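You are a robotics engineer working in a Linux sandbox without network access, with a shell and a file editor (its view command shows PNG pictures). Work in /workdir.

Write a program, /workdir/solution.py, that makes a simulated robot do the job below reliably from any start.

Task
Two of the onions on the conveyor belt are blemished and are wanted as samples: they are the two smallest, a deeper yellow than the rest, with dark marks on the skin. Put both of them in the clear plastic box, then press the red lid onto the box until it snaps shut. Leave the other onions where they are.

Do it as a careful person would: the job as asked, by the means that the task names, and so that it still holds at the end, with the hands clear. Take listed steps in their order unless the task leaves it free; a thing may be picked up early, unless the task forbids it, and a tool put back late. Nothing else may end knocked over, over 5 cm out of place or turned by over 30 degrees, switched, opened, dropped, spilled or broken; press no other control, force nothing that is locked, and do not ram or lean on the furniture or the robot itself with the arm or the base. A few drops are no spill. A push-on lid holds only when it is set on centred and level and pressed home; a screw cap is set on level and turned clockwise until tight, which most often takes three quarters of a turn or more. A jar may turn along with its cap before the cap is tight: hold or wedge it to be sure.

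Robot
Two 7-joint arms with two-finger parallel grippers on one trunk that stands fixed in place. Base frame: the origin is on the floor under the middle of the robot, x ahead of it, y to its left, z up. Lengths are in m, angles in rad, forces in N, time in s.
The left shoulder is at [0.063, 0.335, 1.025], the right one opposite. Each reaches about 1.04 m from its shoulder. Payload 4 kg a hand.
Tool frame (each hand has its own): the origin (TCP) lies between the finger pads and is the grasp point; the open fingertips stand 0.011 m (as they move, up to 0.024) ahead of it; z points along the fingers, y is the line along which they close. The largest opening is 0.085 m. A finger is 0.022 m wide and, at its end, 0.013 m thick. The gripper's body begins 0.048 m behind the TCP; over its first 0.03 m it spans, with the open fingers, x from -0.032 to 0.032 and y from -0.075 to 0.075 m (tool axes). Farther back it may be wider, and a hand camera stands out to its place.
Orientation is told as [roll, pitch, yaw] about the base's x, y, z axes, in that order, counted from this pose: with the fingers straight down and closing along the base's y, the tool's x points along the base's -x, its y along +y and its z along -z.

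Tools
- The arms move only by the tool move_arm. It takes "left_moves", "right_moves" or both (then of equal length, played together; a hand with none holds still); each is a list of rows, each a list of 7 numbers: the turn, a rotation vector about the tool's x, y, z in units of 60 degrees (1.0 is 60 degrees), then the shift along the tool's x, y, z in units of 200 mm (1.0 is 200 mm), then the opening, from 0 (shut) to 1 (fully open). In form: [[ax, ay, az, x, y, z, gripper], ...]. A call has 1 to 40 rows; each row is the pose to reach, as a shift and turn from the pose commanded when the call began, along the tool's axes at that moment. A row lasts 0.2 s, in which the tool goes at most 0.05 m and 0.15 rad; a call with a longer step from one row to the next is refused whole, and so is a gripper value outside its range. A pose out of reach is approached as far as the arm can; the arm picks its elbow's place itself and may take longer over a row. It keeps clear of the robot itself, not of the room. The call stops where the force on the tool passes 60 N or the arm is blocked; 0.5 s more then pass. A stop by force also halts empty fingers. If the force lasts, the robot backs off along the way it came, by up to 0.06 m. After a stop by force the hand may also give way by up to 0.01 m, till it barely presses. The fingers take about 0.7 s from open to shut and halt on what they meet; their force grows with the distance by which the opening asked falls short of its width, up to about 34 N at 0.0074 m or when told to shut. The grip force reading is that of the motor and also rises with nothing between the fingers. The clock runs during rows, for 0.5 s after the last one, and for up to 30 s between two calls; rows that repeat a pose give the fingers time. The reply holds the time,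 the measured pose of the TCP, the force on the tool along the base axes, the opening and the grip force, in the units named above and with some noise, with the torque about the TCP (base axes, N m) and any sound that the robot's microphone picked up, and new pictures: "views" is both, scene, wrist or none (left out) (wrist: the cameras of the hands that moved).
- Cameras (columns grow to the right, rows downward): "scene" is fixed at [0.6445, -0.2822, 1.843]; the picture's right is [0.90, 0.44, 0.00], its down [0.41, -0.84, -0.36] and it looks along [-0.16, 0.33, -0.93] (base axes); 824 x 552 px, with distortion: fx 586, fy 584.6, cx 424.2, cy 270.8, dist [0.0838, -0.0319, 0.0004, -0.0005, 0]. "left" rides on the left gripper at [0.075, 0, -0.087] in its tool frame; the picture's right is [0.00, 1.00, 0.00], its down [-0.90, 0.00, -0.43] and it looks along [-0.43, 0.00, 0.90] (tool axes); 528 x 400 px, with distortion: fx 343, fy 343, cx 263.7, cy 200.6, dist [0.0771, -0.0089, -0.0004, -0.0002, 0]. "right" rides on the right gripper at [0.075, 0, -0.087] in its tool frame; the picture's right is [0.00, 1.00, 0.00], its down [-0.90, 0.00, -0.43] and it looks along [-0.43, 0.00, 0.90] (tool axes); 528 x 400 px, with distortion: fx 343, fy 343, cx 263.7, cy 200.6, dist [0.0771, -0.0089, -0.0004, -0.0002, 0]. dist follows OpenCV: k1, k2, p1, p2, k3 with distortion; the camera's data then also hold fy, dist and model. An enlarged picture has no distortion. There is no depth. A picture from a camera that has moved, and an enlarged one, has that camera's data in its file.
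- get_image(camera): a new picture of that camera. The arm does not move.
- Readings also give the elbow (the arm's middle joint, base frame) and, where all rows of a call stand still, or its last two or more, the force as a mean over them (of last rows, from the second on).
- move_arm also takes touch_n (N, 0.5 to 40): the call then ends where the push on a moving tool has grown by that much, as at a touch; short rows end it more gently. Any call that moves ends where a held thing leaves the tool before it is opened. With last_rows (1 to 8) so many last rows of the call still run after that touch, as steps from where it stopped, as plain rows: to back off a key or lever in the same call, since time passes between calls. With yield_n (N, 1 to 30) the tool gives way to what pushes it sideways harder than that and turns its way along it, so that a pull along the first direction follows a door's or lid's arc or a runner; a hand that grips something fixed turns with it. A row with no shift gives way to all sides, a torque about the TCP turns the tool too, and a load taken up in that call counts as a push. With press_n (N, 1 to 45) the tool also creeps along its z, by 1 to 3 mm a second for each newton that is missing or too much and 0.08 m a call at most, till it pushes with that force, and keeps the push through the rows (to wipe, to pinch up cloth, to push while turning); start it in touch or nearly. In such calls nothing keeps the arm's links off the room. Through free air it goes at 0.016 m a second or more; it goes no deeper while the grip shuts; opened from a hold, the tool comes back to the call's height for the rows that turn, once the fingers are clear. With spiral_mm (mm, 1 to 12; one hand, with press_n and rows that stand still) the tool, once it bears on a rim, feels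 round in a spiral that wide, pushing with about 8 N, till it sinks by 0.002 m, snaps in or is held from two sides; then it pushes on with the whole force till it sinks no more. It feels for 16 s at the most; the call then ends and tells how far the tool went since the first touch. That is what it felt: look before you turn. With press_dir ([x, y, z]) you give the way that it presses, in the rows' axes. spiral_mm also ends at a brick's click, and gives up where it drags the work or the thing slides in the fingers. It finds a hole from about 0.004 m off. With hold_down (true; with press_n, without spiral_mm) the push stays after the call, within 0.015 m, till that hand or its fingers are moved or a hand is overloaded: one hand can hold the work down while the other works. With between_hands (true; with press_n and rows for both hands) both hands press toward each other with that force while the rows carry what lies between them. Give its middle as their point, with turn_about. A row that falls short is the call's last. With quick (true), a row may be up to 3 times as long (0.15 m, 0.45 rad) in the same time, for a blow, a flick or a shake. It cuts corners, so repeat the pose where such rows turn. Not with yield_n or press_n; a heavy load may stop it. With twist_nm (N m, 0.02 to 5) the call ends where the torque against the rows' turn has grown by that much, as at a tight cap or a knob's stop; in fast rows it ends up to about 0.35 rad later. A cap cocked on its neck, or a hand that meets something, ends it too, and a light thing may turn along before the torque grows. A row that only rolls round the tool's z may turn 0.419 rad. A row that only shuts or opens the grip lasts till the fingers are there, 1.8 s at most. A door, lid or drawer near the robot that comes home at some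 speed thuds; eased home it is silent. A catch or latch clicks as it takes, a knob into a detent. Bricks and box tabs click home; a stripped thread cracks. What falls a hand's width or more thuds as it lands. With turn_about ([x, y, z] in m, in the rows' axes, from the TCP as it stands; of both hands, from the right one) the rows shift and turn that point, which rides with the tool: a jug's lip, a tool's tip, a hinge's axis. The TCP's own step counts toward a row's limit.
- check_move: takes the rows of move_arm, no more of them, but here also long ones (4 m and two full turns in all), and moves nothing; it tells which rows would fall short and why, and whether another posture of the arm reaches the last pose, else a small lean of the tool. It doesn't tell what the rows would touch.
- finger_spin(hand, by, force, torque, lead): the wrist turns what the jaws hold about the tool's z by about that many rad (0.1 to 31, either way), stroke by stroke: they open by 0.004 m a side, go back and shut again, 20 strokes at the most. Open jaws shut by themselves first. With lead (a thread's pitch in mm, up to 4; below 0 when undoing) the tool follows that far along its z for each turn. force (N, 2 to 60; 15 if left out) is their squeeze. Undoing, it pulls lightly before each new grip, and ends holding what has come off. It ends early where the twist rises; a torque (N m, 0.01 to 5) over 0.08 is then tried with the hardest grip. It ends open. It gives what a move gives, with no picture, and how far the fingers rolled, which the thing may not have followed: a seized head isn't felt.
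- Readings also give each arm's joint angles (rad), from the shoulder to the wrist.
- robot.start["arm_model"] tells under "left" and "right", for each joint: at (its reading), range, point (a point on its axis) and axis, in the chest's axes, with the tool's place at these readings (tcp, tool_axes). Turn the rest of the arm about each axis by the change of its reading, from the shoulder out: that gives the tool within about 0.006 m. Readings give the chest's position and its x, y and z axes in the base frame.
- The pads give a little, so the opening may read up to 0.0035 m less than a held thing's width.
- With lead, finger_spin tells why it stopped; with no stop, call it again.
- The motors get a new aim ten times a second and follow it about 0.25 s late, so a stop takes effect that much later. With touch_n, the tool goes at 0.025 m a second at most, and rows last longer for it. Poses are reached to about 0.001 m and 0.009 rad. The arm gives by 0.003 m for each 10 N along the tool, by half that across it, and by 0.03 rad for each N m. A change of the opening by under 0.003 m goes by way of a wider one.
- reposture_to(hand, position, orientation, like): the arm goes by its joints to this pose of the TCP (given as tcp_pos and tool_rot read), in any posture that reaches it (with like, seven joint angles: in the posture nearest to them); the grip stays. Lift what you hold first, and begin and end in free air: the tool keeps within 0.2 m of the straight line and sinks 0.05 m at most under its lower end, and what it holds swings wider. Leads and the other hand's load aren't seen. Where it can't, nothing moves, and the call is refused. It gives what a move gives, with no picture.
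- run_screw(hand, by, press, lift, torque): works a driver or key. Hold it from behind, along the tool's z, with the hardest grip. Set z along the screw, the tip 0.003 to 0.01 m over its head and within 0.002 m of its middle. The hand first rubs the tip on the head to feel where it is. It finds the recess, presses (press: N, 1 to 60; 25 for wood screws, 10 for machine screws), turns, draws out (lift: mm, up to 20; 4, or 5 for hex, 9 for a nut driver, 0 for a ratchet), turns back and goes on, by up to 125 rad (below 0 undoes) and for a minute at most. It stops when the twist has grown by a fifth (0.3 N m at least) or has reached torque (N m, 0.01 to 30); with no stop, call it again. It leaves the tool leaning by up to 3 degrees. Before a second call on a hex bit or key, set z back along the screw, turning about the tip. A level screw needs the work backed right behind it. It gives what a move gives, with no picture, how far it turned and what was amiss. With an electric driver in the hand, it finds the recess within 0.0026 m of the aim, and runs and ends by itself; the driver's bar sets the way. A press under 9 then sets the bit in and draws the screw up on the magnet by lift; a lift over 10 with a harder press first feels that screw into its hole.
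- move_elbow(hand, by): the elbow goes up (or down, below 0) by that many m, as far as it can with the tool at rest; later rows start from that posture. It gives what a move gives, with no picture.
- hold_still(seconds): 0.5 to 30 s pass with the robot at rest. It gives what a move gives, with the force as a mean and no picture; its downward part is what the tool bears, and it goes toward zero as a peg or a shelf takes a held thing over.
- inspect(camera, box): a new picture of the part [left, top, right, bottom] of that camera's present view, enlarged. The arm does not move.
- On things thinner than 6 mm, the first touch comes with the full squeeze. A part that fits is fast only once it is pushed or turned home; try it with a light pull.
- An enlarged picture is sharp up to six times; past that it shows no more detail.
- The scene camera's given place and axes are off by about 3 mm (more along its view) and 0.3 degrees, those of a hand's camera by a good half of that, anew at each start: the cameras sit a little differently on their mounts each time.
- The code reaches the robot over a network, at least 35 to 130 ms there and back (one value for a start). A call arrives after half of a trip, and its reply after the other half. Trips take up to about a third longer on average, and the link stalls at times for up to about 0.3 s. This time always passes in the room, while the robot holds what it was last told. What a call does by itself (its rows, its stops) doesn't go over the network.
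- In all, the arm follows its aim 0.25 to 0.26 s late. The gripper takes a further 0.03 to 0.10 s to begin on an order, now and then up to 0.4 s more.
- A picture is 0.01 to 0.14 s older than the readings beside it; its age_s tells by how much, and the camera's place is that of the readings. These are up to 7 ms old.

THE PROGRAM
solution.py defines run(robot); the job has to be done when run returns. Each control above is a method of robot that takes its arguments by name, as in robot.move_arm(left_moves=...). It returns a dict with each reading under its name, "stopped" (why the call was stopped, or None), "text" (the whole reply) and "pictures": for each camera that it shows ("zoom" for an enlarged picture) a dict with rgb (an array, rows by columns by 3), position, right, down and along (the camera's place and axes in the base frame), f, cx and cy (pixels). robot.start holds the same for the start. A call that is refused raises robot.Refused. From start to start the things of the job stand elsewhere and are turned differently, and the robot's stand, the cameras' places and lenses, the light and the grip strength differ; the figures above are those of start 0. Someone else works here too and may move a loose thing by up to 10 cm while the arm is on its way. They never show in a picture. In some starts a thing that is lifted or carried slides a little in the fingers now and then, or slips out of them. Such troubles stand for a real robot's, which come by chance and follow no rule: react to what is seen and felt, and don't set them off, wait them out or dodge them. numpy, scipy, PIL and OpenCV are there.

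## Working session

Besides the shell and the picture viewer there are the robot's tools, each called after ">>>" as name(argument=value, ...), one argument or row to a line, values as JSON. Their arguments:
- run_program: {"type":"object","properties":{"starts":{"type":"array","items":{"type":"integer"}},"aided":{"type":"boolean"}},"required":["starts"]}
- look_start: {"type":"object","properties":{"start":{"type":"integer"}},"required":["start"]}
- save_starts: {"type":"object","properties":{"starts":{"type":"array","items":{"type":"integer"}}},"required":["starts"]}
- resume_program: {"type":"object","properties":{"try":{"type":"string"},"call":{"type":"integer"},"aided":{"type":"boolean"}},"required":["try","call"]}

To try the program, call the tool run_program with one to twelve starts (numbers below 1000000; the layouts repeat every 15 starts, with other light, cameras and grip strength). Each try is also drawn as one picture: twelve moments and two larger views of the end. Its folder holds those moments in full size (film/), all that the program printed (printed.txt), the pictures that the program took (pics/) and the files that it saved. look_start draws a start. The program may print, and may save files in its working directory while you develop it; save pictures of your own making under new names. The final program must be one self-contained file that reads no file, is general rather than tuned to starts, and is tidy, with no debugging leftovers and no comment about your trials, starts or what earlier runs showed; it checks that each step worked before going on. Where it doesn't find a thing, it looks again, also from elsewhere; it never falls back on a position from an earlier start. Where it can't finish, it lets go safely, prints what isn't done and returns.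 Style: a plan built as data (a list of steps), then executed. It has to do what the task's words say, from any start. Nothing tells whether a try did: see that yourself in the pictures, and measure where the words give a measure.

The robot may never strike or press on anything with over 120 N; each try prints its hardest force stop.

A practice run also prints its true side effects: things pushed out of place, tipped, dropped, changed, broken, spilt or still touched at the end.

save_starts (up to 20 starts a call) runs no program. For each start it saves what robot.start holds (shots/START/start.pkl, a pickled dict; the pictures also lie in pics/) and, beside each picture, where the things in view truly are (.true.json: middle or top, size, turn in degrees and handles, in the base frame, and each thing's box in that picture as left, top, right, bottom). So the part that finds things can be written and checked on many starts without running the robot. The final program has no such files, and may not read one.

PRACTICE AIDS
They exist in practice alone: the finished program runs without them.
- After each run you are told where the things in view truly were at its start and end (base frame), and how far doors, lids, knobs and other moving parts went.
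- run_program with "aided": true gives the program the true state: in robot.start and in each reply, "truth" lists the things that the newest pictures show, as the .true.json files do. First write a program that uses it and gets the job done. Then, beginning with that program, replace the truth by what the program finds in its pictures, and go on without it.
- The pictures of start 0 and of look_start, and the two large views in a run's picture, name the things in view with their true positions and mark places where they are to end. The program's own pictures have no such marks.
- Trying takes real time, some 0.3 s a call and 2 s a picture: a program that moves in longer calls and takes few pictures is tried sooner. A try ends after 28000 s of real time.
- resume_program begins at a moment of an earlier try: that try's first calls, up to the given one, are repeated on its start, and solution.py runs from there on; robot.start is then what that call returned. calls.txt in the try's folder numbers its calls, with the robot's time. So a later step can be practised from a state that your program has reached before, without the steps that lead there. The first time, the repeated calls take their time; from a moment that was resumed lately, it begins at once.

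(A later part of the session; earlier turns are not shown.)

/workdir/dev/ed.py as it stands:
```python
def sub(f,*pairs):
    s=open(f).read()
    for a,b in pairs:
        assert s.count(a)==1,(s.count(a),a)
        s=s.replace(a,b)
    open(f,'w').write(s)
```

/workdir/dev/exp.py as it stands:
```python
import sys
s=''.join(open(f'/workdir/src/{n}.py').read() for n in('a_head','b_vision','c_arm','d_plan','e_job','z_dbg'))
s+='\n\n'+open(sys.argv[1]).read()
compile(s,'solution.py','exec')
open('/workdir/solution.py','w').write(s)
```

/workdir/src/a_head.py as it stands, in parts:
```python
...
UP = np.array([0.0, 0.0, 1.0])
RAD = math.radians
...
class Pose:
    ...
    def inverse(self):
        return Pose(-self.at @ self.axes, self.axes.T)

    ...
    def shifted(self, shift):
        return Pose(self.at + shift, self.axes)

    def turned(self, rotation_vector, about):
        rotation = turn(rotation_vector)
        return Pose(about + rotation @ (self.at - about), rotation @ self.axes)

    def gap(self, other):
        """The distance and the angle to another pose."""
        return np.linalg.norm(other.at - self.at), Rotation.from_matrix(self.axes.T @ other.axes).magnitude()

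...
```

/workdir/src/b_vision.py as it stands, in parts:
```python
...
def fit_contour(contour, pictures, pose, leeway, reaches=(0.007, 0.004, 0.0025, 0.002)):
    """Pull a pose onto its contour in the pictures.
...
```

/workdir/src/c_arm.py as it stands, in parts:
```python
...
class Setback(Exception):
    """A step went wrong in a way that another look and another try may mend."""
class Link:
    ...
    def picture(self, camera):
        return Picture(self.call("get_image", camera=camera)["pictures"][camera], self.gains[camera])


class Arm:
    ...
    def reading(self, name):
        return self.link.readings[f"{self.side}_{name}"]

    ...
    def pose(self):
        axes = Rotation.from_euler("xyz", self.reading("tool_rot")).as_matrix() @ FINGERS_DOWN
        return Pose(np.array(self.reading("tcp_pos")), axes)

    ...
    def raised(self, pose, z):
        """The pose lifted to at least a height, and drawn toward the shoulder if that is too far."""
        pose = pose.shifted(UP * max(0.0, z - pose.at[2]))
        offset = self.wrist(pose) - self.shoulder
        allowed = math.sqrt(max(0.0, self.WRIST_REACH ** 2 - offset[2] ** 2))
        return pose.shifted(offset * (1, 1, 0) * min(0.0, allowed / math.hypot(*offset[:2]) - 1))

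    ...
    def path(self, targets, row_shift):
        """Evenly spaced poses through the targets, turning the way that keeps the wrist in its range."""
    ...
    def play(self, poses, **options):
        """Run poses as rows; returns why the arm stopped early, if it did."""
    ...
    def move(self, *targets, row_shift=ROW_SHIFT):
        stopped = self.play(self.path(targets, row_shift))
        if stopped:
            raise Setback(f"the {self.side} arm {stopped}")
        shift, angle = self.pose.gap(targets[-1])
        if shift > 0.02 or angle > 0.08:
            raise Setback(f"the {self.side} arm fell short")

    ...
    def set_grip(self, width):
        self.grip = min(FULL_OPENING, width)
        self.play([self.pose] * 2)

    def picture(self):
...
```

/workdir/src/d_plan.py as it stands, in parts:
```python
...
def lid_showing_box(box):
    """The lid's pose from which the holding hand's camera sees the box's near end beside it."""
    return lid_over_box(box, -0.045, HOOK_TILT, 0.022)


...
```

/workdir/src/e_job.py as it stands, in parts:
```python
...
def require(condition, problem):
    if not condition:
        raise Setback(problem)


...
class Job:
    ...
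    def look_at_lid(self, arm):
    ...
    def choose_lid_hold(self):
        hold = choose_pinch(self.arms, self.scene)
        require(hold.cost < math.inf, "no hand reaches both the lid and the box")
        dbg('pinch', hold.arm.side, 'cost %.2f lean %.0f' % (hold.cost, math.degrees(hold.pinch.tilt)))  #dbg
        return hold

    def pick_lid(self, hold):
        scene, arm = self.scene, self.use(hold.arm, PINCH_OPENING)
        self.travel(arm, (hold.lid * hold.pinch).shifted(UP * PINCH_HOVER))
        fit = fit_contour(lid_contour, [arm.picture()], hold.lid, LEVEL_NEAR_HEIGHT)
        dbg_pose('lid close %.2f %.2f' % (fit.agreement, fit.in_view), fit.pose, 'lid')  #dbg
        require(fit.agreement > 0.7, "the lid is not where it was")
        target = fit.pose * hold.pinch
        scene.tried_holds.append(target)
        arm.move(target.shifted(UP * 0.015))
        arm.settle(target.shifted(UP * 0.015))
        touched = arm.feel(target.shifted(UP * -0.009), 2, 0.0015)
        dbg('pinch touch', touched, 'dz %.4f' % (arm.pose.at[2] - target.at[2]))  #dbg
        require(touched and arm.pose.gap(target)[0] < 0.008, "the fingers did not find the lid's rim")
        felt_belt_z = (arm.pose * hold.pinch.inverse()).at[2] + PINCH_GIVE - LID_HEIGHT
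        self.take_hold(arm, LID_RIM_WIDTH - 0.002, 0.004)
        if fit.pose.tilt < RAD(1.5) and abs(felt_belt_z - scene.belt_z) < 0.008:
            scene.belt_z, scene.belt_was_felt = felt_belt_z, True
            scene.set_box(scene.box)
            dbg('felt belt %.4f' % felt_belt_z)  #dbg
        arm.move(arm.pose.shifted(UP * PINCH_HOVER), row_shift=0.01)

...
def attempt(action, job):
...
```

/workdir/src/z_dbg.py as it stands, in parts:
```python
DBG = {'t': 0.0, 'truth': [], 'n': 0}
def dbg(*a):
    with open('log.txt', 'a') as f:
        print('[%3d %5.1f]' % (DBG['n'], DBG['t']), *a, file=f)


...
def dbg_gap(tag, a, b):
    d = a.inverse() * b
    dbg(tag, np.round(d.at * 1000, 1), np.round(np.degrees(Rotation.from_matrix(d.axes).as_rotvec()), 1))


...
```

>>> run_program(
  starts=[50,51,52,53,54,55,56,57],
)

```text
start 50: the program ran to its end; ended at 398 s after 147 calls; force stops 0; side effects: sample box/cap was dropped, not set down; picture: runs/028_start50/film.png
truly, at the start (base frame, m): blemished onion middle [0.862, 0.292, 0.882], turned -77.0 degrees; sample box middle [0.615, 0.128, 0.899], turned 92.0 degrees; blemished onion middle [0.887, -0.142, 0.882], turned 163.0 degrees
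truly, at the end (base frame, m): 
Setback: test drop.
Setback: test drop.
Setback: test drop.
Setback: test drop.
Both samples are in the box and the lid is shut.

start 51: the program ran to its end; ended at 252 s after 104 calls; force stops 0; side effects: none; picture: runs/028_start51/film.png
truly, at the start (base frame, m): blemished onion middle [0.606, 0.127, 0.882], turned 89.0 degrees; sample box middle [0.596, -0.096, 0.899], turned 166.0 degrees; blemished onion middle [0.776, -0.33, 0.882], turned -28.0 degrees; lid middle [0.59, -0.279, 0.868], turned 0.0 degrees
truly, at the end (base frame, m): sample box middle [0.6, -0.097, 0.899], turned 166.0 degrees
Setback: test drop.
Setback: test drop.
Setback: test drop.
Both samples are in the box and the lid is shut.

start 52: the program ran to its end; ended at 446 s after 187 calls; force stops 0; side effects: none; picture: runs/028_start52/film.png
truly, at the start (base frame, m): blemished onion middle [0.681, 0.31, 0.882], turned 138.0 degrees; sample box middle [0.549, 0.131, 0.899], turned -117.0 degrees; blemished onion middle [0.817, -0.041, 0.882], turned -168.0 degrees; lid middle [0.59, -0.138, 0.868], turned 0.0 degrees
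truly, at the end (base frame, m): sample box middle [0.552, 0.133, 0.899], turned -118.0 degrees
Setback: test drop.
Setback: test drop.
Setback: test drop.
Setback: the fingers did not find the lid's rim.
Setback: the fingers did not find the lid's rim.
Setback: the fingers did not find the lid's rim.
Setback: the fingers did not find the lid's rim.
Setback: test drop.
Setback: the fingers did not find the lid's rim.
Setback: the fingers did not find the lid's rim.
Both samples are in the box and the lid is shut.

start 53: the program ran to its end; ended at 510 s after 210 calls; force stops 0; side effects: none; picture: runs/028_start53/film.png
truly, at the start (base frame, m): blemished onion middle [0.8, 0.225, 0.882], turned 32.0 degrees; sample box middle [0.598, 0.063, 0.899], turned 95.0 degrees; blemished onion middle [0.858, -0.277, 0.882], turned -180.0 degrees; lid middle [0.64, -0.307, 0.868], turned 0.0 degrees
truly, at the end (base frame, m): sample box middle [0.598, 0.063, 0.899], turned 95.0 degrees
Setback: test drop.
Setback: test drop.
Setback: test drop.
Setback: test drop.
Setback: the fingers did not find the lid's rim.
Setback: the fingers did not find the lid's rim.
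Setback: the fingers did not find the lid's rim.
Setback: the fingers did not find the lid's rim.
Setback: the fingers did not find the lid's rim.
Setback: the fingers did not find the lid's rim.
Both samples are in the box and the lid is shut.

start 54: the program ran to its end; ended at 477 s after 182 calls; force stops 0; side effects: sample box/cap was dropped, not set down; picture: runs/028_start54/film.png
truly, at the start (base frame, m): blemished onion middle [0.928, 0.24, 0.882], turned 56.0 degrees; sample box middle [0.574, 0.209, 0.899], turned -84.0 degrees; blemished onion middle [0.818, -0.204, 0.882], turned -7.0 degrees; lid middle [0.64, -0.171, 0.868], turned 0.0 degrees
truly, at the end (base frame, m): 
Setback: test drop.
Setback: test drop.
Setback: test drop.
Setback: test drop.
Setback: the left arm stopped in row 4 (left hand): the held thing left the tool; the commanded pose is now the measured one.
Setback: the left arm stopped in row 4 (left hand): the held thing left the tool; the commanded pose is now the measured one.
Both samples are in the box and the lid is shut.

start 55: the program ran to its end; ended at 399 s after 154 calls; force stops 0; side effects: none; picture: runs/028_start55/film.png
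truly, at the start (base frame, m): blemished onion middle [0.876, 0.399, 0.882], turned 92.0 degrees; sample box middle [0.594, 0.264, 0.899], turned 127.0 degrees; blemished onion middle [0.808, 0.065, 0.882], turned 32.0 degrees; lid middle [0.64, 0.013, 0.868], turned 0.0 degrees; onion middle [0.724, -0.147, 0.883], turned 0.0 degrees
truly, at the end (base frame, m): 
Setback: test drop.
Setback: test drop.
Setback: test drop.
Setback: test drop.
Setback: the jaws shut to 0.000 m instead of 0.012 m.
Setback: the left arm stopped in row 2 (left hand): the held thing left the tool; the commanded pose is now the measured one.
Both samples are in the box and the lid is shut.

start 56: the program ran to its end; ended at 333 s after 142 calls; force stops 0; side effects: none; picture: runs/028_start56/film.png
truly, at the start (base frame, m): blemished onion middle [0.823, 0.168, 0.882], turned -88.0 degrees; sample box middle [0.658, 0.283, 0.899], turned 68.0 degrees; blemished onion middle [0.948, 0.019, 0.882], turned 155.0 degrees
truly, at the end (base frame, m): sample box middle [0.659, 0.284, 0.899], turned 69.0 degrees
Setback: test drop.
Setback: test drop.
Setback: test drop.
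Setback: test drop.
Both samples are in the box and the lid is shut.

start 57: the program ran to its end; ended at 372 s after 146 calls; force stops 0; side effects: none; picture: runs/028_start57/film.png
truly, at the start (base frame, m): blemished onion middle [0.848, 0.28, 0.882], turned 66.0 degrees; sample box middle [0.54, 0.038, 0.899], turned 77.0 degrees; blemished onion middle [0.755, -0.13, 0.882], turned 162.0 degrees; lid middle [0.59, -0.199, 0.868], turned 0.0 degrees
truly, at the end (base frame, m): 
Setback: test drop.
Setback: test drop.
Setback: test drop.
Setback: test drop.
Both samples are in the box and the lid is shut.
```

```bash
cd /workdir; for s in 50 51 52 53 54 55 56 57; do echo == $s; grep -v joints runs/028_start$s/log.txt | sed -n '/STEP the lid lies/,$p' | grep -E "FAKE|SETBACK|heard|lid close|pinch touch|HOLD|pinch .* cost" | cut -c1-120 | awk '!/pinch .* cost/ || ++n%2==0' | grep -v "test drop"; done
```

```text
== 50
[ 81 231.2] pinch right cost 1.76 lean 0
[ 84 242.0] lid close 1.00 0.37 at [ 0.6384 -0.2202  0.8781] yaw 0.1 tilt 0.4
[ 86 246.7] pinch touch True dz -0.0035
[ 87 248.3] HOLD right 0.0119 23.0
[ 89 251.4] FAKE drop at 3 17 [ 0.54  -0.221  1.008]
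[ 98 279.2] pinch right cost 1.92 lean 0
[101 288.9] lid close 1.00 0.37 at [ 0.6276 -0.2232  0.8792] yaw 179.9 tilt 0.5
[105 295.8] pinch touch True dz -0.0034
[106 297.4] HOLD right 0.0119 23.2
[108 300.4] FAKE drop at 3 16 [ 0.712 -0.225  1.01 ]
[117 329.7] pinch right cost 2.07 lean 0
[120 340.6] lid close 1.00 0.36 at [ 0.6222 -0.2214  0.8778] yaw -0.7 tilt 0.6
[124 347.3] pinch touch True dz -0.0034
[125 348.9] HOLD right 0.0123 22.3
[142 386.8]   > heard: snap
== 51
[ 43 127.3] pinch right cost 1.31 lean 0
[ 46 137.3] lid close 1.00 0.44 at [ 0.5904 -0.2764  0.8731] yaw -0.2 tilt 0.3
[ 49 142.5] pinch touch True dz 0.0020
[ 50 144.1] HOLD right 0.0121 25.4
[ 52 148.6] FAKE drop at 10 10 [ 0.542 -0.079  1.01 ]
[ 60 164.5] pinch right cost 1.63 lean 0
[ 62 169.6] lid close 1.00 0.37 at [ 0.6461 -0.1062  0.9547] yaw -14.7 tilt 4.9
[ 66 176.1] pinch touch True dz 0.0015
[ 67 177.7] HOLD right 0.0119 25.7
[ 69 180.8] FAKE drop at 4 4 [ 0.541 -0.079  1.008]
[ 77 197.8] pinch right cost 1.87 lean 0
[ 79 204.5] lid close 1.00 0.37 at [ 0.6436 -0.1096  0.9546] yaw -14.3 tilt 4.5
[ 82 209.7] pinch touch True dz 0.0020
[ 83 211.3] HOLD right 0.012 25.8
[100 243.7]   > heard: snap
== 52
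[ 58 172.6] pinch left cost 1.46 lean 0
[ 61 181.7] lid close 1.00 0.36 at [ 0.5904 -0.138   0.8798] yaw -0.0 tilt 0.2
[ 63 186.5] pinch touch True dz -0.0048
[ 64 188.0] HOLD left 0.0122 23.6
[ 66 192.8] FAKE drop at 12 13 [0.517 0.056 1.009]
[ 74 207.6] pinch left cost 1.31 lean 0
[ 76 211.8] lid close 1.00 0.35 at [0.5774 0.145  0.9664] yaw 57.4 tilt 7.6
[ 79 218.0] pinch touch False dz -0.0086
[ 79 218.0] SETBACK the fingers did not find the lid's rim
[ 85 230.0] pinch left cost 1.62 lean 0
[ 87 234.1] lid close 1.00 0.35 at [0.5779 0.1452 0.9653] yaw 57.8 tilt 8.1
[ 90 240.3] pinch touch False dz -0.0082
[ 90 240.3] SETBACK the fingers did not find the lid's rim
[ 97 260.2] pinch right cost 1.63 lean 0
[ 99 266.6] lid close 1.00 0.35 at [0.5777 0.1446 0.9629] yaw 58.1 tilt 7.7
[103 274.0] pinch touch False dz -0.0091
[103 274.0] SETBACK the fingers did not find the lid's rim
[110 289.0] pinch left cost 1.93 lean 0
[112 292.9] lid close 1.00 0.34 at [0.5836 0.1459 0.9656] yaw 56.6 tilt 8.4
[116 300.1] pinch touch False dz -0.0081
[116 300.1] SETBACK the fingers did not find the lid's rim
[123 319.6] pinch right cost 1.94 lean 0
[125 325.9] lid close 1.00 0.37 at [0.5834 0.145  0.9627] yaw 56.9 tilt 8.1
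[129 332.8] pinch touch True dz -0.0051
[130 334.4] HOLD right 0.0112 24.0
[132 337.2] FAKE drop at 3 4 [0.525 0.073 1.012]
[141 354.3] pinch left cost 2.20 lean 0
[143 358.7] lid close 1.00 0.36 at [0.5783 0.1663 0.9653] yaw 60.9 tilt 7.4
[145 364.1] pinch touch False dz -0.0084
[145 364.1] SETBACK the fingers did not find the lid's rim
[151 375.8] pinch left cost 2.50 lean 0
[153 380.0] lid close 1.00 0.37 at [0.5787 0.1668 0.964 ] yaw 61.3 tilt 7.9
[155 385.2] pinch touch False dz -0.0080
[155 385.2] SETBACK the fingers did not find the lid's rim
[161 397.0] pinch left cost 2.80 lean 0
[163 401.4] lid close 1.00 0.36 at [0.5795 0.1672 0.9646] yaw 61.9 tilt 7.6
[165 407.1] pinch touch True dz -0.0076
[166 408.7] HOLD left 0.012 23.6
[183 437.5]   > heard: snap
== 53
[ 80 238.7] pinch right cost 1.65 lean 0
[ 83 248.8] lid close 1.00 0.38 at [ 0.6415 -0.3072  0.8757] yaw 0.1 tilt 0.4
[ 87 255.0] pinch touch True dz -0.0004
[ 88 256.6] HOLD right 0.0119 19.9
[ 90 260.4] FAKE drop at 7 17 [ 0.56  -0.218  1.008]
[ 99 289.0] pinch right cost 1.54 lean 0
[102 298.5] lid close 1.00 0.37 at [ 0.6405 -0.1715  0.8768] yaw 28.1 tilt 0.2
[104 303.1] pinch touch True dz -0.0016
[105 304.6] HOLD right 0.0119 19.8
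[107 309.7] FAKE drop at 12 13 [ 0.597 -0.021  1.01 ]
[115 324.0] pinch left cost 1.59 lean 0
[117 328.0] lid close 1.00 0.36 at [0.6016 0.0837 0.9665] yaw -90.6 tilt 0.4
[120 334.3] pinch touch False dz -0.0095
[120 334.3] SETBACK the fingers did not find the lid's rim
[126 345.7] pinch left cost 2.16 lean 5
[128 349.7] lid close 1.00 0.33 at [0.6044 0.0863 0.967 ] yaw 90.3 tilt 7.5
[130 355.0] pinch touch False dz -0.0089
[130 355.0] SETBACK the fingers did not find the lid's rim
[136 367.1] pinch left cost 2.46 lean 5
[138 370.8] lid close 1.00 0.34 at [0.6051 0.0864 0.9667] yaw 90.7 tilt 7.1
[140 376.0] pinch touch False dz -0.0096
[140 376.0] SETBACK the fingers did not find the lid's rim
[146 387.8] pinch left cost 2.76 lean 5
[148 391.7] lid close 1.00 0.34 at [0.605  0.0865 0.9665] yaw 90.7 tilt 7.1
[152 398.9] pinch touch False dz -0.0082
[152 398.9] SETBACK the fingers did not find the lid's rim
[158 411.3] pinch left cost 3.06 lean 5
[160 415.6] lid close 1.00 0.34 at [0.605  0.0866 0.9663] yaw 90.7 tilt 7.2
[164 422.7] pinch touch False dz -0.0094
[164 422.7] SETBACK the fingers did not find the lid's rim
[170 435.0] pinch left cost 3.36 lean 5
[172 439.6] lid close 1.00 0.34 at [0.6052 0.0866 0.9664] yaw 90.7 tilt 7.2
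[175 445.9] pinch touch False dz -0.0081
[175 445.9] SETBACK the fingers did not find the lid's rim
[181 458.8] pinch left cost 3.42 lean 0
[183 463.1] lid close 1.00 0.37 at [0.6046 0.0863 0.9653] yaw -89.2 tilt 7.3
[187 469.9] pinch touch True dz -0.0037
[188 471.4] HOLD left 0.0121 19.5
[206 501.3]   > heard: snap
== 54
[ 83 243.5] pinch left cost 2.33 lean 5
[ 87 258.8] lid close 1.00 0.33 at [ 0.6395 -0.1698  0.8769] yaw 0.2 tilt 0.4
[ 91 265.3] pinch touch True dz -0.0023
[ 92 266.9] HOLD left 0.0121 21.3
[ 94 270.4] FAKE drop at 6 18 [ 0.541 -0.096  1.009]
[102 295.7] pinch left cost 1.45 lean 0
[105 304.6] lid close 1.00 0.35 at [ 0.6239 -0.064   0.8779] yaw 20.7 tilt 0.5
[109 311.0] pinch touch True dz -0.0025
[110 312.5] HOLD left 0.012 21.8
[112 316.1] FAKE drop at 6 15 [ 0.546 -0.035  1.008]
[120 339.9] pinch left cost 1.42 lean 0
[123 349.2] lid close 1.00 0.35 at [0.6271 0.0476 0.8784] yaw 24.9 tilt 1.0
[127 356.0] pinch touch True dz -0.0030
[128 357.6] HOLD left 0.0121 22.0
[130 360.7] SETBACK the left arm stopped in row 4 (left hand): the held thing left the tool; the commanded pose is now t
[136 379.2] pinch left cost 1.72 lean 0
[139 387.2] lid close 1.00 0.37 at [0.6198 0.0385 0.8776] yaw 23.4 tilt 0.3
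[142 392.4] pinch touch True dz -0.0025
[143 394.0] HOLD left 0.0122 22.3
[146 399.0] SETBACK the left arm stopped in row 4 (left hand): the held thing left the tool; the commanded pose is now t
[152 419.1] pinch left cost 1.75 lean 0
[155 428.2] lid close 1.00 0.35 at [0.6477 0.0457 0.8782] yaw 21.1 tilt 0.7
[159 434.9] pinch touch True dz -0.0032
[160 436.5] HOLD left 0.0119 21.5
[178 469.1]   > heard: snap
== 55
[ 78 216.9] pinch left cost 1.73 lean 0
[ 81 227.4] lid close 1.00 0.37 at [0.6385 0.0127 0.8769] yaw -0.2 tilt 0.5
[ 83 232.0] pinch touch True dz -0.0022
[ 84 233.6] HOLD left 0.0118 31.1
[ 86 237.2] FAKE drop at 6 14 [0.546 0.095 1.007]
[ 94 260.8] pinch left cost 1.46 lean 0
[ 97 271.2] lid close 1.00 0.37 at [0.6308 0.0673 0.8769] yaw -15.1 tilt 0.3
[101 277.6] pinch touch True dz -0.0020
[102 279.2] HOLD left 0.012 31.0
[104 282.7] FAKE drop at 6 11 [0.544 0.175 1.008]
[112 304.7] pinch left cost 1.71 lean 0
[115 314.0] lid close 1.00 0.32 at [0.5982 0.1242 0.9133] yaw -12.4 tilt 49.9
[118 320.1] pinch touch True dz -0.0055
[119 321.6] HOLD left 0.0 21.2
[119 321.6] SETBACK the jaws shut to 0.000 m instead of 0.012 m
[120 322.5] SETBACK the left arm stopped in row 2 (left hand): the held thing left the tool; the commanded pose is now t
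[127 345.0] pinch left cost 1.71 lean 0
[130 354.0] lid close 1.00 0.31 at [0.5909 0.1126 0.9123] yaw 153.6 tilt 45.8
[132 359.0] pinch touch True dz -0.0045
[133 360.6] HOLD left 0.0117 30.5
[150 391.0]   > heard: snap
== 56
[ 79 214.0] pinch left cost 1.51 lean 0
[ 82 222.5] lid close 1.00 0.37 at [ 0.6905 -0.0641  0.8759] yaw 0.1 tilt 0.5
[ 86 229.5] pinch touch True dz -0.0012
[ 87 231.2] HOLD left 0.012 32.9
[ 89 236.6] FAKE drop at 14 14 [0.638 0.229 1.008]
[ 98 253.4] pinch left cost 1.34 lean 0
[100 257.4] lid close 1.00 0.37 at [0.6779 0.3289 0.9576] yaw 69.0 tilt 4.7
[103 263.3] pinch touch True dz -0.0013
[104 265.0] HOLD left 0.0122 32.1
[106 267.9] FAKE drop at 3 4 [0.641 0.232 1.011]
[114 282.1] pinch left cost 1.61 lean 0
[116 286.1] lid close 1.00 0.35 at [0.6761 0.329  0.9624] yaw 68.9 tilt 6.1
[119 292.5] pinch touch True dz -0.0053
[120 294.2] HOLD left 0.012 32.7
[138 324.8]   > heard: snap
== 57
[ 81 239.1] pinch right cost 1.50 lean 0
[ 84 250.1] lid close 1.00 0.37 at [ 0.5926 -0.1989  0.8772] yaw -0.2 tilt 0.4
[ 88 256.8] pinch touch True dz -0.0024
[ 89 258.4] HOLD right 0.0119 31.8
[ 91 263.3] FAKE drop at 12 15 [ 0.52  -0.064  1.008]
[100 286.2] pinch right cost 1.73 lean 0
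[102 291.5] lid close 1.00 0.27 at [0.5904 0.0193 0.9607] yaw 57.2 tilt 18.9
[106 298.4] pinch touch True dz -0.0035
[107 300.1] HOLD right 0.0121 31.4
[109 303.3] FAKE drop at 5 6 [ 0.531 -0.029  1.01 ]
[117 319.3] pinch left cost 1.38 lean 0
[119 324.0] lid close 1.00 0.35 at [0.5578 0.074  0.9626] yaw 73.0 tilt 7.1
[123 331.3] pinch touch True dz -0.0055
[124 332.9] HOLD left 0.0122 31.5
[142 362.8]   > heard: snap
```

```bash
cd /workdir; python3 - <<'E'
import sys; sys.path.insert(0,'dev')
from ed import sub
sub('src/e_job.py',('''        require(touched and arm.pose.gap(target)[0] < 0.008, "the fingers did not find the lid's rim")
''','''        require(arm.pose.at[2] < target.at[2] + 0.008, "the fingers met something on the way to the lid's rim")
'''),('''        if fit.pose.tilt < RAD(1.5) and abs(''','''        if touched and fit.pose.tilt < RAD(1.5) and abs('''))
E
cat > dev/x_long.py <<'E'
def carry(job):
    job.look_at_lid(job.choose_lid_hold().arm)
    hold = job.choose_lid_hold()
    job.pick_lid(hold)
    arm = hold.arm
    t0 = DBG['t']
    try:
        top = arm.raised(arm.pose, job.scene.carry_z)
        arm.move(top)
        for k in range(4):
            a = top.turned(UP * 0.25, top.at).shifted((0, 0.06, 0)); b = top.turned(UP * -0.25, top.at).shifted((0, -0.06, 0))
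            arm.move(a, b, a, b, top, row_shift=0.03)
            fit = fit_contour(lid_contour, [arm.picture()], arm.pose * hold.pinch.inverse(), (0.003, 0.006, 0.003, 0.1, 0.1, 0.05), (0.012, 0.007, 0.004, 0.0025, 0.002))
            dbg_gap('  in jaws %.2f w %.4f T %s' % (fit.agreement, arm.width, arm.reading('torque')), (arm.pose * hold.pinch.inverse()), fit.pose)
        dbg('RESULT kept %.1f' % (DBG['t'] - t0))
    except Setback:
        dbg('RESULT lost %.1f' % (DBG['t'] - t0))
        arm.set_grip(0)
        raise
def run(robot):
    job = Job(robot)
    for _ in range(3):
        any(attempt(Job.survey, job) for _ in range(2))
        attempt(carry, job)
    attempt(Job.clear_hands, job)
E
python3 dev/exp.py dev/x_long.py
```

```text
(no output)
```

>>> run_program(
  starts=[33,35,42,54,53,41,17,23],
)

```text
start 33: the program ran to its end; ended at 181 s after 74 calls; force stops 0; side effects: none; picture: runs/029_start33/film.png
truly, at the start (base frame, m): blemished onion middle [0.879, -0.028, 0.882], turned -75.0 degrees; sample box middle [0.6, 0.09, 0.899], turned 143.0 degrees; blemished onion middle [0.917, -0.137, 0.882], turned 98.0 degrees; lid middle [0.64, -0.114, 0.868], turned 0.0 degrees
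truly, at the end (base frame, m): blemished onion middle [0.879, -0.028, 0.882], turned -75.0 degrees; sample box middle [0.6, 0.09, 0.899], turned 143.0 degrees; blemished onion middle [0.917, -0.137, 0.882], turned 98.0 degrees
Setback: the left arm fell short.
Setback: the left arm fell short.
Setback: the left arm fell short.

start 35: the program ran to its end; ended at 168 s after 62 calls; force stops 0; side effects: none; picture: runs/029_start35/film.png
truly, at the start (base frame, m): blemished onion middle [0.862, 0.292, 0.882], turned -77.0 degrees; sample box middle [0.615, 0.128, 0.899], turned 92.0 degrees; blemished onion middle [0.887, -0.142, 0.882], turned 163.0 degrees; lid middle [0.64, -0.221, 0.868], turned 0.0 degrees
truly, at the end (base frame, m): blemished onion middle [0.862, 0.292, 0.882], turned -77.0 degrees; sample box middle [0.615, 0.128, 0.899], turned 92.0 degrees; blemished onion middle [0.887, -0.142, 0.882], turned 163.0 degrees
Setback: the right arm stopped in row 17 (right hand): the held thing left the tool; the commanded pose is now the measured one.
Setback: the right arm stopped in row 1 (right hand): the held thing left the tool; the commanded pose is now the measured one.
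Setback: the right arm stopped in row 5 (right hand): the held thing left the tool; the commanded pose is now the measured one.

start 42: the program ran to its end; ended at 164 s after 60 calls; force stops 0; side effects: none; picture: runs/029_start42/film.png
truly, at the start (base frame, m): blemished onion middle [0.848, 0.28, 0.882], turned 66.0 degrees; sample box middle [0.54, 0.038, 0.899], turned 77.0 degrees; blemished onion middle [0.755, -0.13, 0.882], turned 162.0 degrees; lid middle [0.59, -0.199, 0.868], turned 0.0 degrees; onion middle [0.674, -0.359, 0.883], turned 0.0 degrees
truly, at the end (base frame, m): blemished onion middle [0.848, 0.28, 0.882], turned 66.0 degrees; sample box middle [0.54, 0.038, 0.899], turned 77.0 degrees; blemished onion middle [0.755, -0.13, 0.882], turned 162.0 degrees
Setback: the right arm stopped in row 22 (right hand): the held thing left the tool; the commanded pose is now the measured one.
Setback: the right arm stopped in row 1 (right hand): the held thing left the tool; the commanded pose is now the measured one.
Setback: the right arm stopped in row 20 (right hand): the held thing left the tool; the commanded pose is now the measured one.

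start 54: the program ran to its end; ended at 216 s after 88 calls; force stops 0; side effects: none; picture: runs/029_start54/film.png
truly, at the start (base frame, m): blemished onion middle [0.928, 0.24, 0.882], turned 56.0 degrees; sample box middle [0.574, 0.209, 0.899], turned -84.0 degrees; blemished onion middle [0.818, -0.204, 0.882], turned -7.0 degrees; lid middle [0.64, -0.171, 0.868], turned 0.0 degrees
truly, at the end (base frame, m): blemished onion middle [0.928, 0.24, 0.882], turned 56.0 degrees; sample box middle [0.574, 0.209, 0.899], turned -84.0 degrees; blemished onion middle [0.818, -0.204, 0.882], turned -7.0 degrees
Setback: the left arm fell short.
Setback: the left arm fell short.
Setback: the left arm fell short.

start 53: the program ran to its end; ended at 205 s after 78 calls; force stops 0; side effects: none; picture: runs/029_start53/film.png
truly, at the start (base frame, m): blemished onion middle [0.8, 0.225, 0.882], turned 32.0 degrees; sample box middle [0.598, 0.063, 0.899], turned 95.0 degrees; blemished onion middle [0.858, -0.277, 0.882], turned -180.0 degrees; lid middle [0.64, -0.307, 0.868], turned 0.0 degrees
truly, at the end (base frame, m): blemished onion middle [0.8, 0.225, 0.882], turned 32.0 degrees; sample box middle [0.598, 0.063, 0.899], turned 95.0 degrees; blemished onion middle [0.858, -0.277, 0.882], turned -180.0 degrees
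Setback: the right arm stopped in row 18 (right hand): the held thing left the tool; the commanded pose is now the measured one.
Setback: the right arm stopped in row 12 (right hand): the held thing left the tool; the commanded pose is now the measured one.

start 41: the program ran to its end; ended at 184 s after 76 calls; force stops 0; side effects: none; picture: runs/029_start41/film.png
truly, at the start (base frame, m): blemished onion middle [0.823, 0.168, 0.882], turned -88.0 degrees; sample box middle [0.658, 0.283, 0.899], turned 68.0 degrees; blemished onion middle [0.948, 0.019, 0.882], turned 155.0 degrees; lid middle [0.69, -0.063, 0.868], turned 0.0 degrees
truly, at the end (base frame, m): blemished onion middle [0.823, 0.168, 0.882], turned -88.0 degrees; sample box middle [0.658, 0.283, 0.899], turned 68.0 degrees; blemished onion middle [0.948, 0.019, 0.882], turned 155.0 degrees
Setback: the left arm fell short.
Setback: the left arm fell short.
Setback: the left arm fell short.

start 17: the program ran to its end; ended at 188 s after 71 calls; force stops 0; side effects: none; picture: runs/029_start17/film.png
truly, at the start (base frame, m): blemished onion middle [0.77, 0.13, 0.882], turned -67.0 degrees; sample box middle [0.622, 0.308, 0.899], turned -68.0 degrees; blemished onion middle [0.878, -0.027, 0.882], turned 46.0 degrees; lid middle [0.64, -0.038, 0.868], turned 0.0 degrees
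truly, at the end (base frame, m): blemished onion middle [0.77, 0.13, 0.882], turned -67.0 degrees; sample box middle [0.622, 0.308, 0.899], turned -68.0 degrees; blemished onion middle [0.878, -0.027, 0.882], turned 46.0 degrees
Setback: the left arm stopped in row 2 (left hand): the held thing left the tool; the commanded pose is now the measured one.
Setback: the left arm stopped in row 22 (left hand): the held thing left the tool; the commanded pose is now the measured one.

start 23: the program ran to its end; ended at 241 s after 92 calls; force stops 0; side effects: none; picture: runs/029_start23/film.png
truly, at the start (base frame, m): blemished onion middle [0.8, 0.225, 0.882], turned 32.0 degrees; sample box middle [0.598, 0.063, 0.899], turned 95.0 degrees; blemished onion middle [0.858, -0.277, 0.882], turned -180.0 degrees; lid middle [0.64, -0.307, 0.868], turned 0.0 degrees
truly, at the end (base frame, m): blemished onion middle [0.8, 0.225, 0.882], turned 32.0 degrees; sample box middle [0.598, 0.063, 0.899], turned 95.0 degrees; blemished onion middle [0.858, -0.277, 0.882], turned -180.0 degrees
```

```bash
cd /workdir; for s in 33 35 42 54 53 41 17 23; do echo == $s; grep -E "HOLD|in jaws|RESULT|heard|pinch touch" runs/029_start$s/log.txt | cut -c13-130; done
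```

```text
== 33
pinch touch True dz -0.0018
HOLD left 0.012 20.1
RESULT lost 3.5
pinch touch True dz -0.0014
HOLD left 0.0119 19.8
RESULT lost 3.7
pinch touch True dz -0.0014
HOLD left 0.0119 19.8
RESULT lost 3.6
== 35
pinch touch True dz 0.0010
HOLD right 0.012 27.6
  in jaws 1.00 w 0.0120 T [-0.01, 0.04, 0.03] [ 0.2 -1.6 -0.6] [1.1 0.2 0. ]
  > heard: thud
RESULT lost 10.9
pinch touch True dz 0.0007
HOLD right 0.012 27.2
RESULT lost 0.8
pinch touch True dz 0.0014
HOLD right 0.0122 28.1
== 42
pinch touch True dz -0.0037
HOLD right 0.0119 24.9
  in jaws 1.00 w 0.0119 T [0.0, 0.03, 0.01] [ 0.6 -0.5  0.9] [-1.7 -0.3 -0.1]
RESULT lost 11.6
pinch touch True dz -0.0040
HOLD right 0.012 24.7
RESULT lost 2.1
pinch touch True dz -0.0043
HOLD right 0.0122 24.8
RESULT lost 5.9
== 54
pinch touch True dz -0.0031
HOLD left 0.012 21.8
RESULT lost 3.5
pinch touch True dz -0.0032
HOLD left 0.012 21.8
  in jaws 1.00 w 0.0120 T [0.03, 0.06, 0.01] [0.5 0.8 1.1] [ 1.6 -0.4  0.1]
  in jaws 1.00 w 0.0120 T [0.02, 0.04, 0.01] [0.3 1.3 1.1] [ 1.5 -0.1  0.2]
  in jaws 1.00 w 0.0120 T [0.0, 0.04, 0.02] [0.  0.9 1.1] [ 1.1 -1.   0.2]
RESULT lost 12.6
pinch touch True dz -0.0021
HOLD left 0.0122 22.1
  in jaws 1.00 w 0.0122 T [0.01, 0.06, -0.01] [-0.7 -0.4  0.8] [ 0.9 -0.7  0.2]
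  in jaws 1.00 w 0.0122 T [0.01, 0.04, -0.01] [-0.3 -0.4  0.6] [0.8 0.1 0.1]
RESULT lost 9.4
== 53
pinch touch True dz -0.0012
HOLD right 0.012 19.2
  in jaws 1.00 w 0.0120 T [-0.05, 0.03, 0.0] [2.5 0.5 0.5] [-0.9 -1.4  0.1]
  in jaws 1.00 w 0.0120 T [0.02, 0.05, -0.02] [ 2.4 -1.8 -1.6] [ 4.7  2.7 -0.1]
  > heard: thud
RESULT lost 15.8
pinch touch True dz -0.0017
HOLD right 0.0121 19.9
  in jaws 1.00 w 0.0121 T [-0.01, 0.05, 0.02] [ 2.2 -0.3 -0.5] [1.4 0.6 0.1]
  > heard: thud
RESULT lost 9.4
pinch touch True dz -0.0016
HOLD right 0.0119 19.8
  in jaws 1.00 w 0.0119 T [0.02, -0.03, 0.01] [ 0.9 -0.1  0.1] [-0.6 -0.   0.3]
  in jaws 1.00 w 0.0119 T [0.02, -0.08, 0.02] [1.2 0.2 0.1] [-0.4 -0.4  0.3]
  in jaws 1.00 w 0.0119 T [-0.03, -0.04, -0.02] [1.1 0.3 0.1] [-0.5  0.3  0.3]
  in jaws 1.00 w 0.0119 T [0.0, -0.06, 0.01] [ 0.9 -0.4  0. ] [-0.5  0.5  0.3]
RESULT kept 22.2
== 41
pinch touch True dz -0.0023
HOLD left 0.012 34.4
RESULT lost 3.5
pinch touch True dz -0.0020
HOLD left 0.0119 35.1
RESULT lost 3.5
pinch touch True dz -0.0020
HOLD left 0.0121 34.4
RESULT lost 3.5
== 17
pinch touch True dz -0.0011
HOLD left 0.0121 31.2
RESULT lost 0.8
pinch touch True dz -0.0015
HOLD left 0.012 30.7
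  in jaws 1.00 w 0.0120 T [0.0, 0.02, -0.01] [ 0.8 -0.8  0.5] [ 0.7  0.2 -0.1]
  in jaws 1.00 w 0.0120 T [0.04, 0.07, -0.01] [ 0.7 -0.8  0.5] [ 0.6  0.3 -0.1]
RESULT lost 16.8
pinch touch True dz -0.0013
HOLD left 0.0119 30.5
  in jaws 1.00 w 0.0119 T [0.0, 0.05, 0.04] [0.8 0.4 0.3] [-0.7  0.1  0.1]
  in jaws 1.00 w 0.0119 T [0.01, 0.04, -0.01] [0.9 0.3 0.2] [-0.5  0.1  0.1]
  in jaws 1.00 w 0.0119 T [0.03, 0.05, 0.0] [0.9 0.2 0.1] [-0.4  0.4  0.1]
  in jaws 1.00 w 0.0119 T [-0.01, 0.08, 0.0] [ 0.4 -0.7 -0.8] [2.3 1.5 0.1]
RESULT kept 21.8
== 23
pinch touch True dz 0.0021
HOLD right 0.012 20.8
  in jaws 1.00 w 0.0120 T [0.04, 0.0, 0.0] [1.9 0.  0.3] [ 0.  -2.1  0. ]
  in jaws 1.00 w 0.0120 T [-0.02, 0.04, 0.0] [ 1.9 -0.3  0.1] [-0.1 -1.2  0.1]
  in jaws 1.00 w 0.0120 T [0.0, 0.05, 0.03] [ 2.1 -0.1 -0.1] [ 0.1 -0.9  0.2]
  in jaws 1.00 w 0.0120 T [0.05, 0.03, 0.01] [ 1.8 -0.5 -0.2] [ 0.3 -0.8  0.1]
RESULT kept 21.9
pinch touch True dz 0.0017
HOLD right 0.0119 21.1
  in jaws 1.00 w 0.0119 T [0.03, -0.04, 0.0] [ 1.2  0.2 -0.2] [0.4 0.3 0.5]
  in jaws 1.00 w 0.0119 T [0.0, -0.06, 0.02] [ 1.5 -0.2 -0.4] [0.8 0.4 0.4]
  in jaws 1.00 w 0.0119 T [0.03, -0.07, -0.03] [ 1.1 -0.2 -0.4] [ 0.8 -0.1  0.3]
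  in jaws 1.00 w 0.0119 T [0.01, -0.05, -0.02] [ 1.  -0.3 -0.6] [ 1.5 -0.9  0.2]
RESULT kept 21.8
pinch touch True dz 0.0018
HOLD right 0.0118 20.9
  in jaws 1.00 w 0.0118 T [-0.05, 0.04, -0.01] [ 2.   0.  -0.3] [ 0.7 -0.9  0.2]
  in jaws 1.00 w 0.0118 T [-0.03, 0.08, -0.01] [ 1.8 -0.1 -0.3] [ 0.5 -0.7  0.4]
  in jaws 1.00 w 0.0118 T [0.01, 0.07, 0.02] [ 2.  -0.2 -0.2] [ 0.2 -0.7  0.2]
  in jaws 1.00 w 0.0118 T [-0.03, 0.02, -0.01] [ 1.9  0.2 -0.4] [ 0.7 -0.9  0.3]
RESULT kept 21.9
```

```bash
cd /workdir; cat > dev/x_liddrop.py <<'E'
import random
_line, _init = Job.line_up_lid, Job.__init__
X = {'l': 0}
def init(self, robot):
    _init(self, robot)
    self.boxed = 2
def line(self, arm, pinch):
    X['l'] += 1
    if X['l'] <= 3:
        rnd = random.Random(round(DBG['t'] * 1000))
        poses = arm.path([arm.raised(arm.pose, self.scene.carry_z), lid_showing_box(self.scene.box) * pinch], 0.03)
        k = rnd.randint(len(poses) // 2, len(poses))
        arm.play(poses[:k])
        dbg('FAKE drop at', k, len(poses), np.round(arm.pose.at, 3))
        arm.set_grip(arm.width + 0.012)
        arm.set_grip(0)
        raise Setback('test drop')
    return _line(self, arm, pinch)
Job.__init__, Job.line_up_lid = init, line
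E
python3 dev/exp.py dev/x_liddrop.py
```

```text
(no output)
```

>>> run_program(
  starts=[60,61,62,63,64,65,66,67,68,69],
)

```text
start 60: the program ran to its end; ended at 195 s after 93 calls; force stops 0; side effects: none; picture: runs/030_start60/film.png
truly, at the start (base frame, m): blemished onion middle [0.728, 0.219, 0.882], turned 29.0 degrees; sample box middle [0.547, 0.072, 0.899], turned -144.0 degrees; blemished onion middle [0.757, -0.181, 0.882], turned -65.0 degrees; lid middle [0.59, -0.228, 0.868], turned 0.0 degrees; onion middle [0.674, -0.388, 0.883], turned 0.0 degrees
truly, at the end (base frame, m): blemished onion middle [0.728, 0.219, 0.882], turned 29.0 degrees; sample box middle [0.549, 0.073, 0.899], turned -144.0 degrees; blemished onion middle [0.757, -0.181, 0.882], turned -65.0 degrees
Setback: test drop.
Setback: test drop.
Setback: test drop.
Both samples are in the box and the lid is shut.

start 61: the program ran to its end; ended at 186 s after 86 calls; force stops 0; side effects: none; picture: runs/030_start61/film.png
truly, at the start (base frame, m): blemished onion middle [0.778, 0.262, 0.882], turned 86.0 degrees; sample box middle [0.61, 0.39, 0.899], turned -162.0 degrees; blemished onion middle [0.9, 0.072, 0.882], turned 100.0 degrees; lid middle [0.64, 0.015, 0.868], turned 0.0 degrees; onion middle [0.724, -0.145, 0.883], turned 0.0 degrees
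truly, at the end (base frame, m): blemished onion middle [0.778, 0.262, 0.882], turned 86.0 degrees; sample box middle [0.613, 0.392, 0.899], turned -161.0 degrees; blemished onion middle [0.9, 0.072, 0.882], turned 100.0 degrees; lid middle [0.613, 0.392, 0.946], turned 18.0 degrees
Setback: test drop.
Setback: test drop.
Setback: test drop.
Both samples are in the box and the lid is shut.

start 62: the program ran to its end; ended at 201 s after 101 calls; force stops 0; side effects: none; picture: runs/030_start62/film.png
truly, at the start (base frame, m): blemished onion middle [0.77, 0.13, 0.882], turned -67.0 degrees; sample box middle [0.622, 0.308, 0.899], turned -68.0 degrees; blemished onion middle [0.878, -0.027, 0.882], turned 46.0 degrees
truly, at the end (base frame, m): blemished onion middle [0.77, 0.13, 0.882], turned -67.0 degrees; sample box middle [0.622, 0.312, 0.899], turned -68.0 degrees; blemished onion middle [0.878, -0.027, 0.882], turned 46.0 degrees
Setback: test drop.
Setback: the jaws shut to 0.000 m instead of 0.012 m.
Setback: test drop.
Setback: test drop.
Both samples are in the box and the lid is shut.

start 63: the program ran to its end; ended at 200 s after 91 calls; force stops 0; side effects: none; picture: runs/030_start63/film.png
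truly, at the start (base frame, m): blemished onion middle [0.879, -0.028, 0.882], turned -75.0 degrees; sample box middle [0.6, 0.09, 0.899], turned 143.0 degrees; blemished onion middle [0.917, -0.137, 0.882], turned 98.0 degrees
truly, at the end (base frame, m): blemished onion middle [0.879, -0.028, 0.882], turned -75.0 degrees; sample box middle [0.603, 0.089, 0.899], turned 142.0 degrees; blemished onion middle [0.917, -0.137, 0.882], turned 98.0 degrees
Setback: test drop.
Setback: test drop.
Setback: test drop.
Both samples are in the box and the lid is shut.

start 64: the program ran to its end; ended at 252 s after 97 calls; force stops 0; side effects: none; picture: runs/030_start64/film.png
truly, at the start (base frame, m): blemished onion middle [0.78, 0.367, 0.882], turned -95.0 degrees; sample box middle [0.689, 0.029, 0.899], turned -172.0 degrees; blemished onion middle [0.818, -0.212, 0.882], turned -153.0 degrees; lid middle [0.64, -0.169, 0.868], turned 0.0 degrees
truly, at the end (base frame, m): blemished onion middle [0.78, 0.367, 0.882], turned -95.0 degrees; sample box middle [0.691, 0.031, 0.899], turned -174.0 degrees; blemished onion middle [0.818, -0.212, 0.882], turned -153.0 degrees
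Setback: test drop.
Setback: test drop.
Setback: test drop.
Both samples are in the box and the lid is shut.

start 65: the program ran to its end; ended at 205 s after 103 calls; force stops 0; side effects: none; picture: runs/030_start65/film.png
truly, at the start (base frame, m): blemished onion middle [0.862, 0.292, 0.882], turned -77.0 degrees; sample box middle [0.615, 0.128, 0.899], turned 92.0 degrees; blemished onion middle [0.887, -0.142, 0.882], turned 163.0 degrees; lid middle [0.64, -0.221, 0.868], turned 0.0 degrees
truly, at the end (base frame, m): blemished onion middle [0.862, 0.292, 0.882], turned -77.0 degrees; sample box middle [0.614, 0.125, 0.899], turned 91.0 degrees; blemished onion middle [0.887, -0.142, 0.882], turned 163.0 degrees
Setback: test drop.
Setback: test drop.
Setback: the jaws shut to 0.000 m instead of 0.012 m.
Setback: test drop.
Both samples are in the box and the lid is shut.

start 66: the program ran to its end; ended at 194 s after 86 calls; force stops 0; side effects: none; picture: runs/030_start66/film.png
truly, at the start (base frame, m): blemished onion middle [0.606, 0.127, 0.882], turned 89.0 degrees; sample box middle [0.596, -0.096, 0.899], turned 166.0 degrees; blemished onion middle [0.776, -0.33, 0.882], turned -28.0 degrees; lid middle [0.59, -0.279, 0.868], turned 0.0 degrees
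truly, at the end (base frame, m): blemished onion middle [0.606, 0.127, 0.882], turned 89.0 degrees; sample box middle [0.601, -0.097, 0.899], turned 166.0 degrees; blemished onion middle [0.776, -0.33, 0.882], turned -28.0 degrees
Setback: test drop.
Setback: test drop.
Setback: test drop.
Both samples are in the box and the lid is shut.

start 67: the program ran to its end; ended at 240 s after 105 calls; force stops 0; side effects: none; picture: runs/030_start67/film.png
truly, at the start (base frame, m): blemished onion middle [0.681, 0.31, 0.882], turned 138.0 degrees; sample box middle [0.549, 0.131, 0.899], turned -117.0 degrees; blemished onion middle [0.817, -0.041, 0.882], turned -168.0 degrees; lid middle [0.59, -0.138, 0.868], turned 0.0 degrees
truly, at the end (base frame, m): blemished onion middle [0.681, 0.31, 0.882], turned 138.0 degrees; sample box middle [0.552, 0.135, 0.899], turned -118.0 degrees; blemished onion middle [0.817, -0.041, 0.882], turned -168.0 degrees
Setback: test drop.
Setback: the jaws shut to 0.000 m instead of 0.012 m.
Setback: test drop.
Setback: test drop.
Both samples are in the box and the lid is shut.

start 68: the program ran to its end; ended at 258 s after 109 calls; force stops 0; side effects: none; picture: runs/030_start68/film.png
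truly, at the start (base frame, m): blemished onion middle [0.8, 0.225, 0.882], turned 32.0 degrees; sample box middle [0.598, 0.063, 0.899], turned 95.0 degrees; blemished onion middle [0.858, -0.277, 0.882], turned -180.0 degrees
truly, at the end (base frame, m): blemished onion middle [0.8, 0.225, 0.882], turned 32.0 degrees; sample box middle [0.599, 0.055, 0.899], turned 95.0 degrees; blemished onion middle [0.858, -0.277, 0.882], turned -180.0 degrees
Setback: test drop.
Setback: the right arm stopped in row 5 (right hand): the held thing left the tool; the commanded pose is now the measured one.
Setback: test drop.
Setback: test drop.
Both samples are in the box and the lid is shut.

start 69: the program ran to its end; ended at 183 s after 90 calls; force stops 0; side effects: none; picture: runs/030_start69/film.png
truly, at the start (base frame, m): blemished onion middle [0.928, 0.24, 0.882], turned 56.0 degrees; sample box middle [0.574, 0.209, 0.899], turned -84.0 degrees; blemished onion middle [0.818, -0.204, 0.882], turned -7.0 degrees; lid middle [0.64, -0.171, 0.868], turned 0.0 degrees
truly, at the end (base frame, m): blemished onion middle [0.928, 0.24, 0.882], turned 56.0 degrees; sample box middle [0.574, 0.211, 0.899], turned -84.0 degrees; blemished onion middle [0.818, -0.204, 0.882], turned -7.0 degrees
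Setback: test drop.
Setback: test drop.
Setback: test drop.
Both samples are in the box and the lid is shut.
```

```bash
cd /workdir; for s in 60 61 62 63 64 65 66 67 68 69; do echo -n "$s: "; grep -E "lid close|pinch touch|HOLD|snap$" runs/030_start$s/log.txt | sed -E 's/.*lid close ([0-9.]+) .* at \[.* ([0-9.]+) *\] yaw .* tilt (.*)/| a\1 z\2 t\3/; s/.*pinch touch (.).* dz (.*)/\1\2/; s/.*HOLD . *[a-z]+ ([0-9.]+) .*/H\1/; s/.*heard: snap/SNAP/' | tr '\n' ' '; echo; done
```

```text
60: | a1.00 z0.8756 t0.4 T-0.0011 H0.012 | a0.92 z0.9111 t45.8 T0.0005 H0.0121 | a1.00 z0.9637 t7.6 T-0.0061 H0.0121 | a1.00 z0.9648 t6.4 T-0.0078 H0.0119 SNAP 
61: | a1.00 z0.8763 t0.2 T-0.0014 H0.0122 | a1.00 z0.8762 t0.3 T-0.0014 H0.0121 | a1.00 z0.9605 t7.7 T-0.0038 H0.0121 | a1.00 z0.9609 t7.4 T-0.0047 H0.0122 SNAP 
62: | a1.00 z0.8758 t0.4 T-0.0009 H0.0119 | a1.00 z0.9641 t0.5 T-0.0062 H0.0001 | a1.00 z0.9625 t0.8 T-0.0005 H0.0119 | a1.00 z0.9622 t7.5 T-0.0055 H0.0119 | a1.00 z0.9601 t7.3 T-0.0024 H0.0122 SNAP 
63: | a1.00 z0.8745 t0.1 T0.0006 H0.0119 | a1.00 z0.9135 t46.8 T-0.0072 H0.0119 | a1.00 z0.9599 t7.0 T-0.0028 H0.0118 | a1.00 z0.9594 t6.7 T-0.0023 H0.0119 SNAP 
64: | a1.00 z0.8746 t0.2 T0.0003 H0.012 | a1.00 z0.8746 t0.1 T0.0007 H0.0121 | a1.00 z0.8766 t0.2 T-0.0017 H0.0121 | a1.00 z0.9142 t53.4 T-0.0024 H0.0123 SNAP 
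65: | a1.00 z0.8749 t0.5 T-0.0002 H0.0122 | a1.00 z0.9621 t9.1 T-0.0008 H0.0119 | a1.00 z0.9592 t6.4 T-0.0009 H0.0 | a1.00 z0.9607 t6.1 T-0.0006 H0.0118 | a1.00 z0.9576 t4.7 T-0.0010 H0.0119 SNAP 
66: | a1.00 z0.8754 t0.5 T-0.0011 H0.0119 | a1.00 z0.9113 t48.4 T-0.0019 H0.0117 | a1.00 z0.9606 t7.4 T-0.0033 H0.0118 | a1.00 z0.9608 t7.7 T-0.0040 H0.0124 SNAP 
67: | a1.00 z0.8731 t0.5 T0.0015 H0.0117 | a0.88 z0.9155 t49.3 T-0.0078 H0.0 | a1.00 z0.9108 t46.9 T-0.0040 H0.012 | a1.00 z0.9578 t8.8 T-0.0001 H0.0123 | a1.00 z0.958 t8.0 T-0.0009 H0.0117 SNAP 
68: | a1.00 z0.8761 t0.4 T-0.0014 H0.0121 | a1.00 z0.8771 t0.0 T-0.0020 H0.0119 | a1.00 z0.8772 t0.4 T-0.0020 H0.0119 | a1.00 z0.973 t1.0 T-0.0012 H0.012 | a1.00 z0.9648 t0.3 T-0.0021 H0.0119 SNAP 
69: | a1.00 z0.8782 t0.6 T-0.0037 H0.0119 | a1.00 z0.964 t7.7 T-0.0076 H0.0119 | a1.00 z0.9637 t7.3 T-0.0071 H0.0119 | a1.00 z0.9583 t5.4 T-0.0027 H0.0122 SNAP 
```

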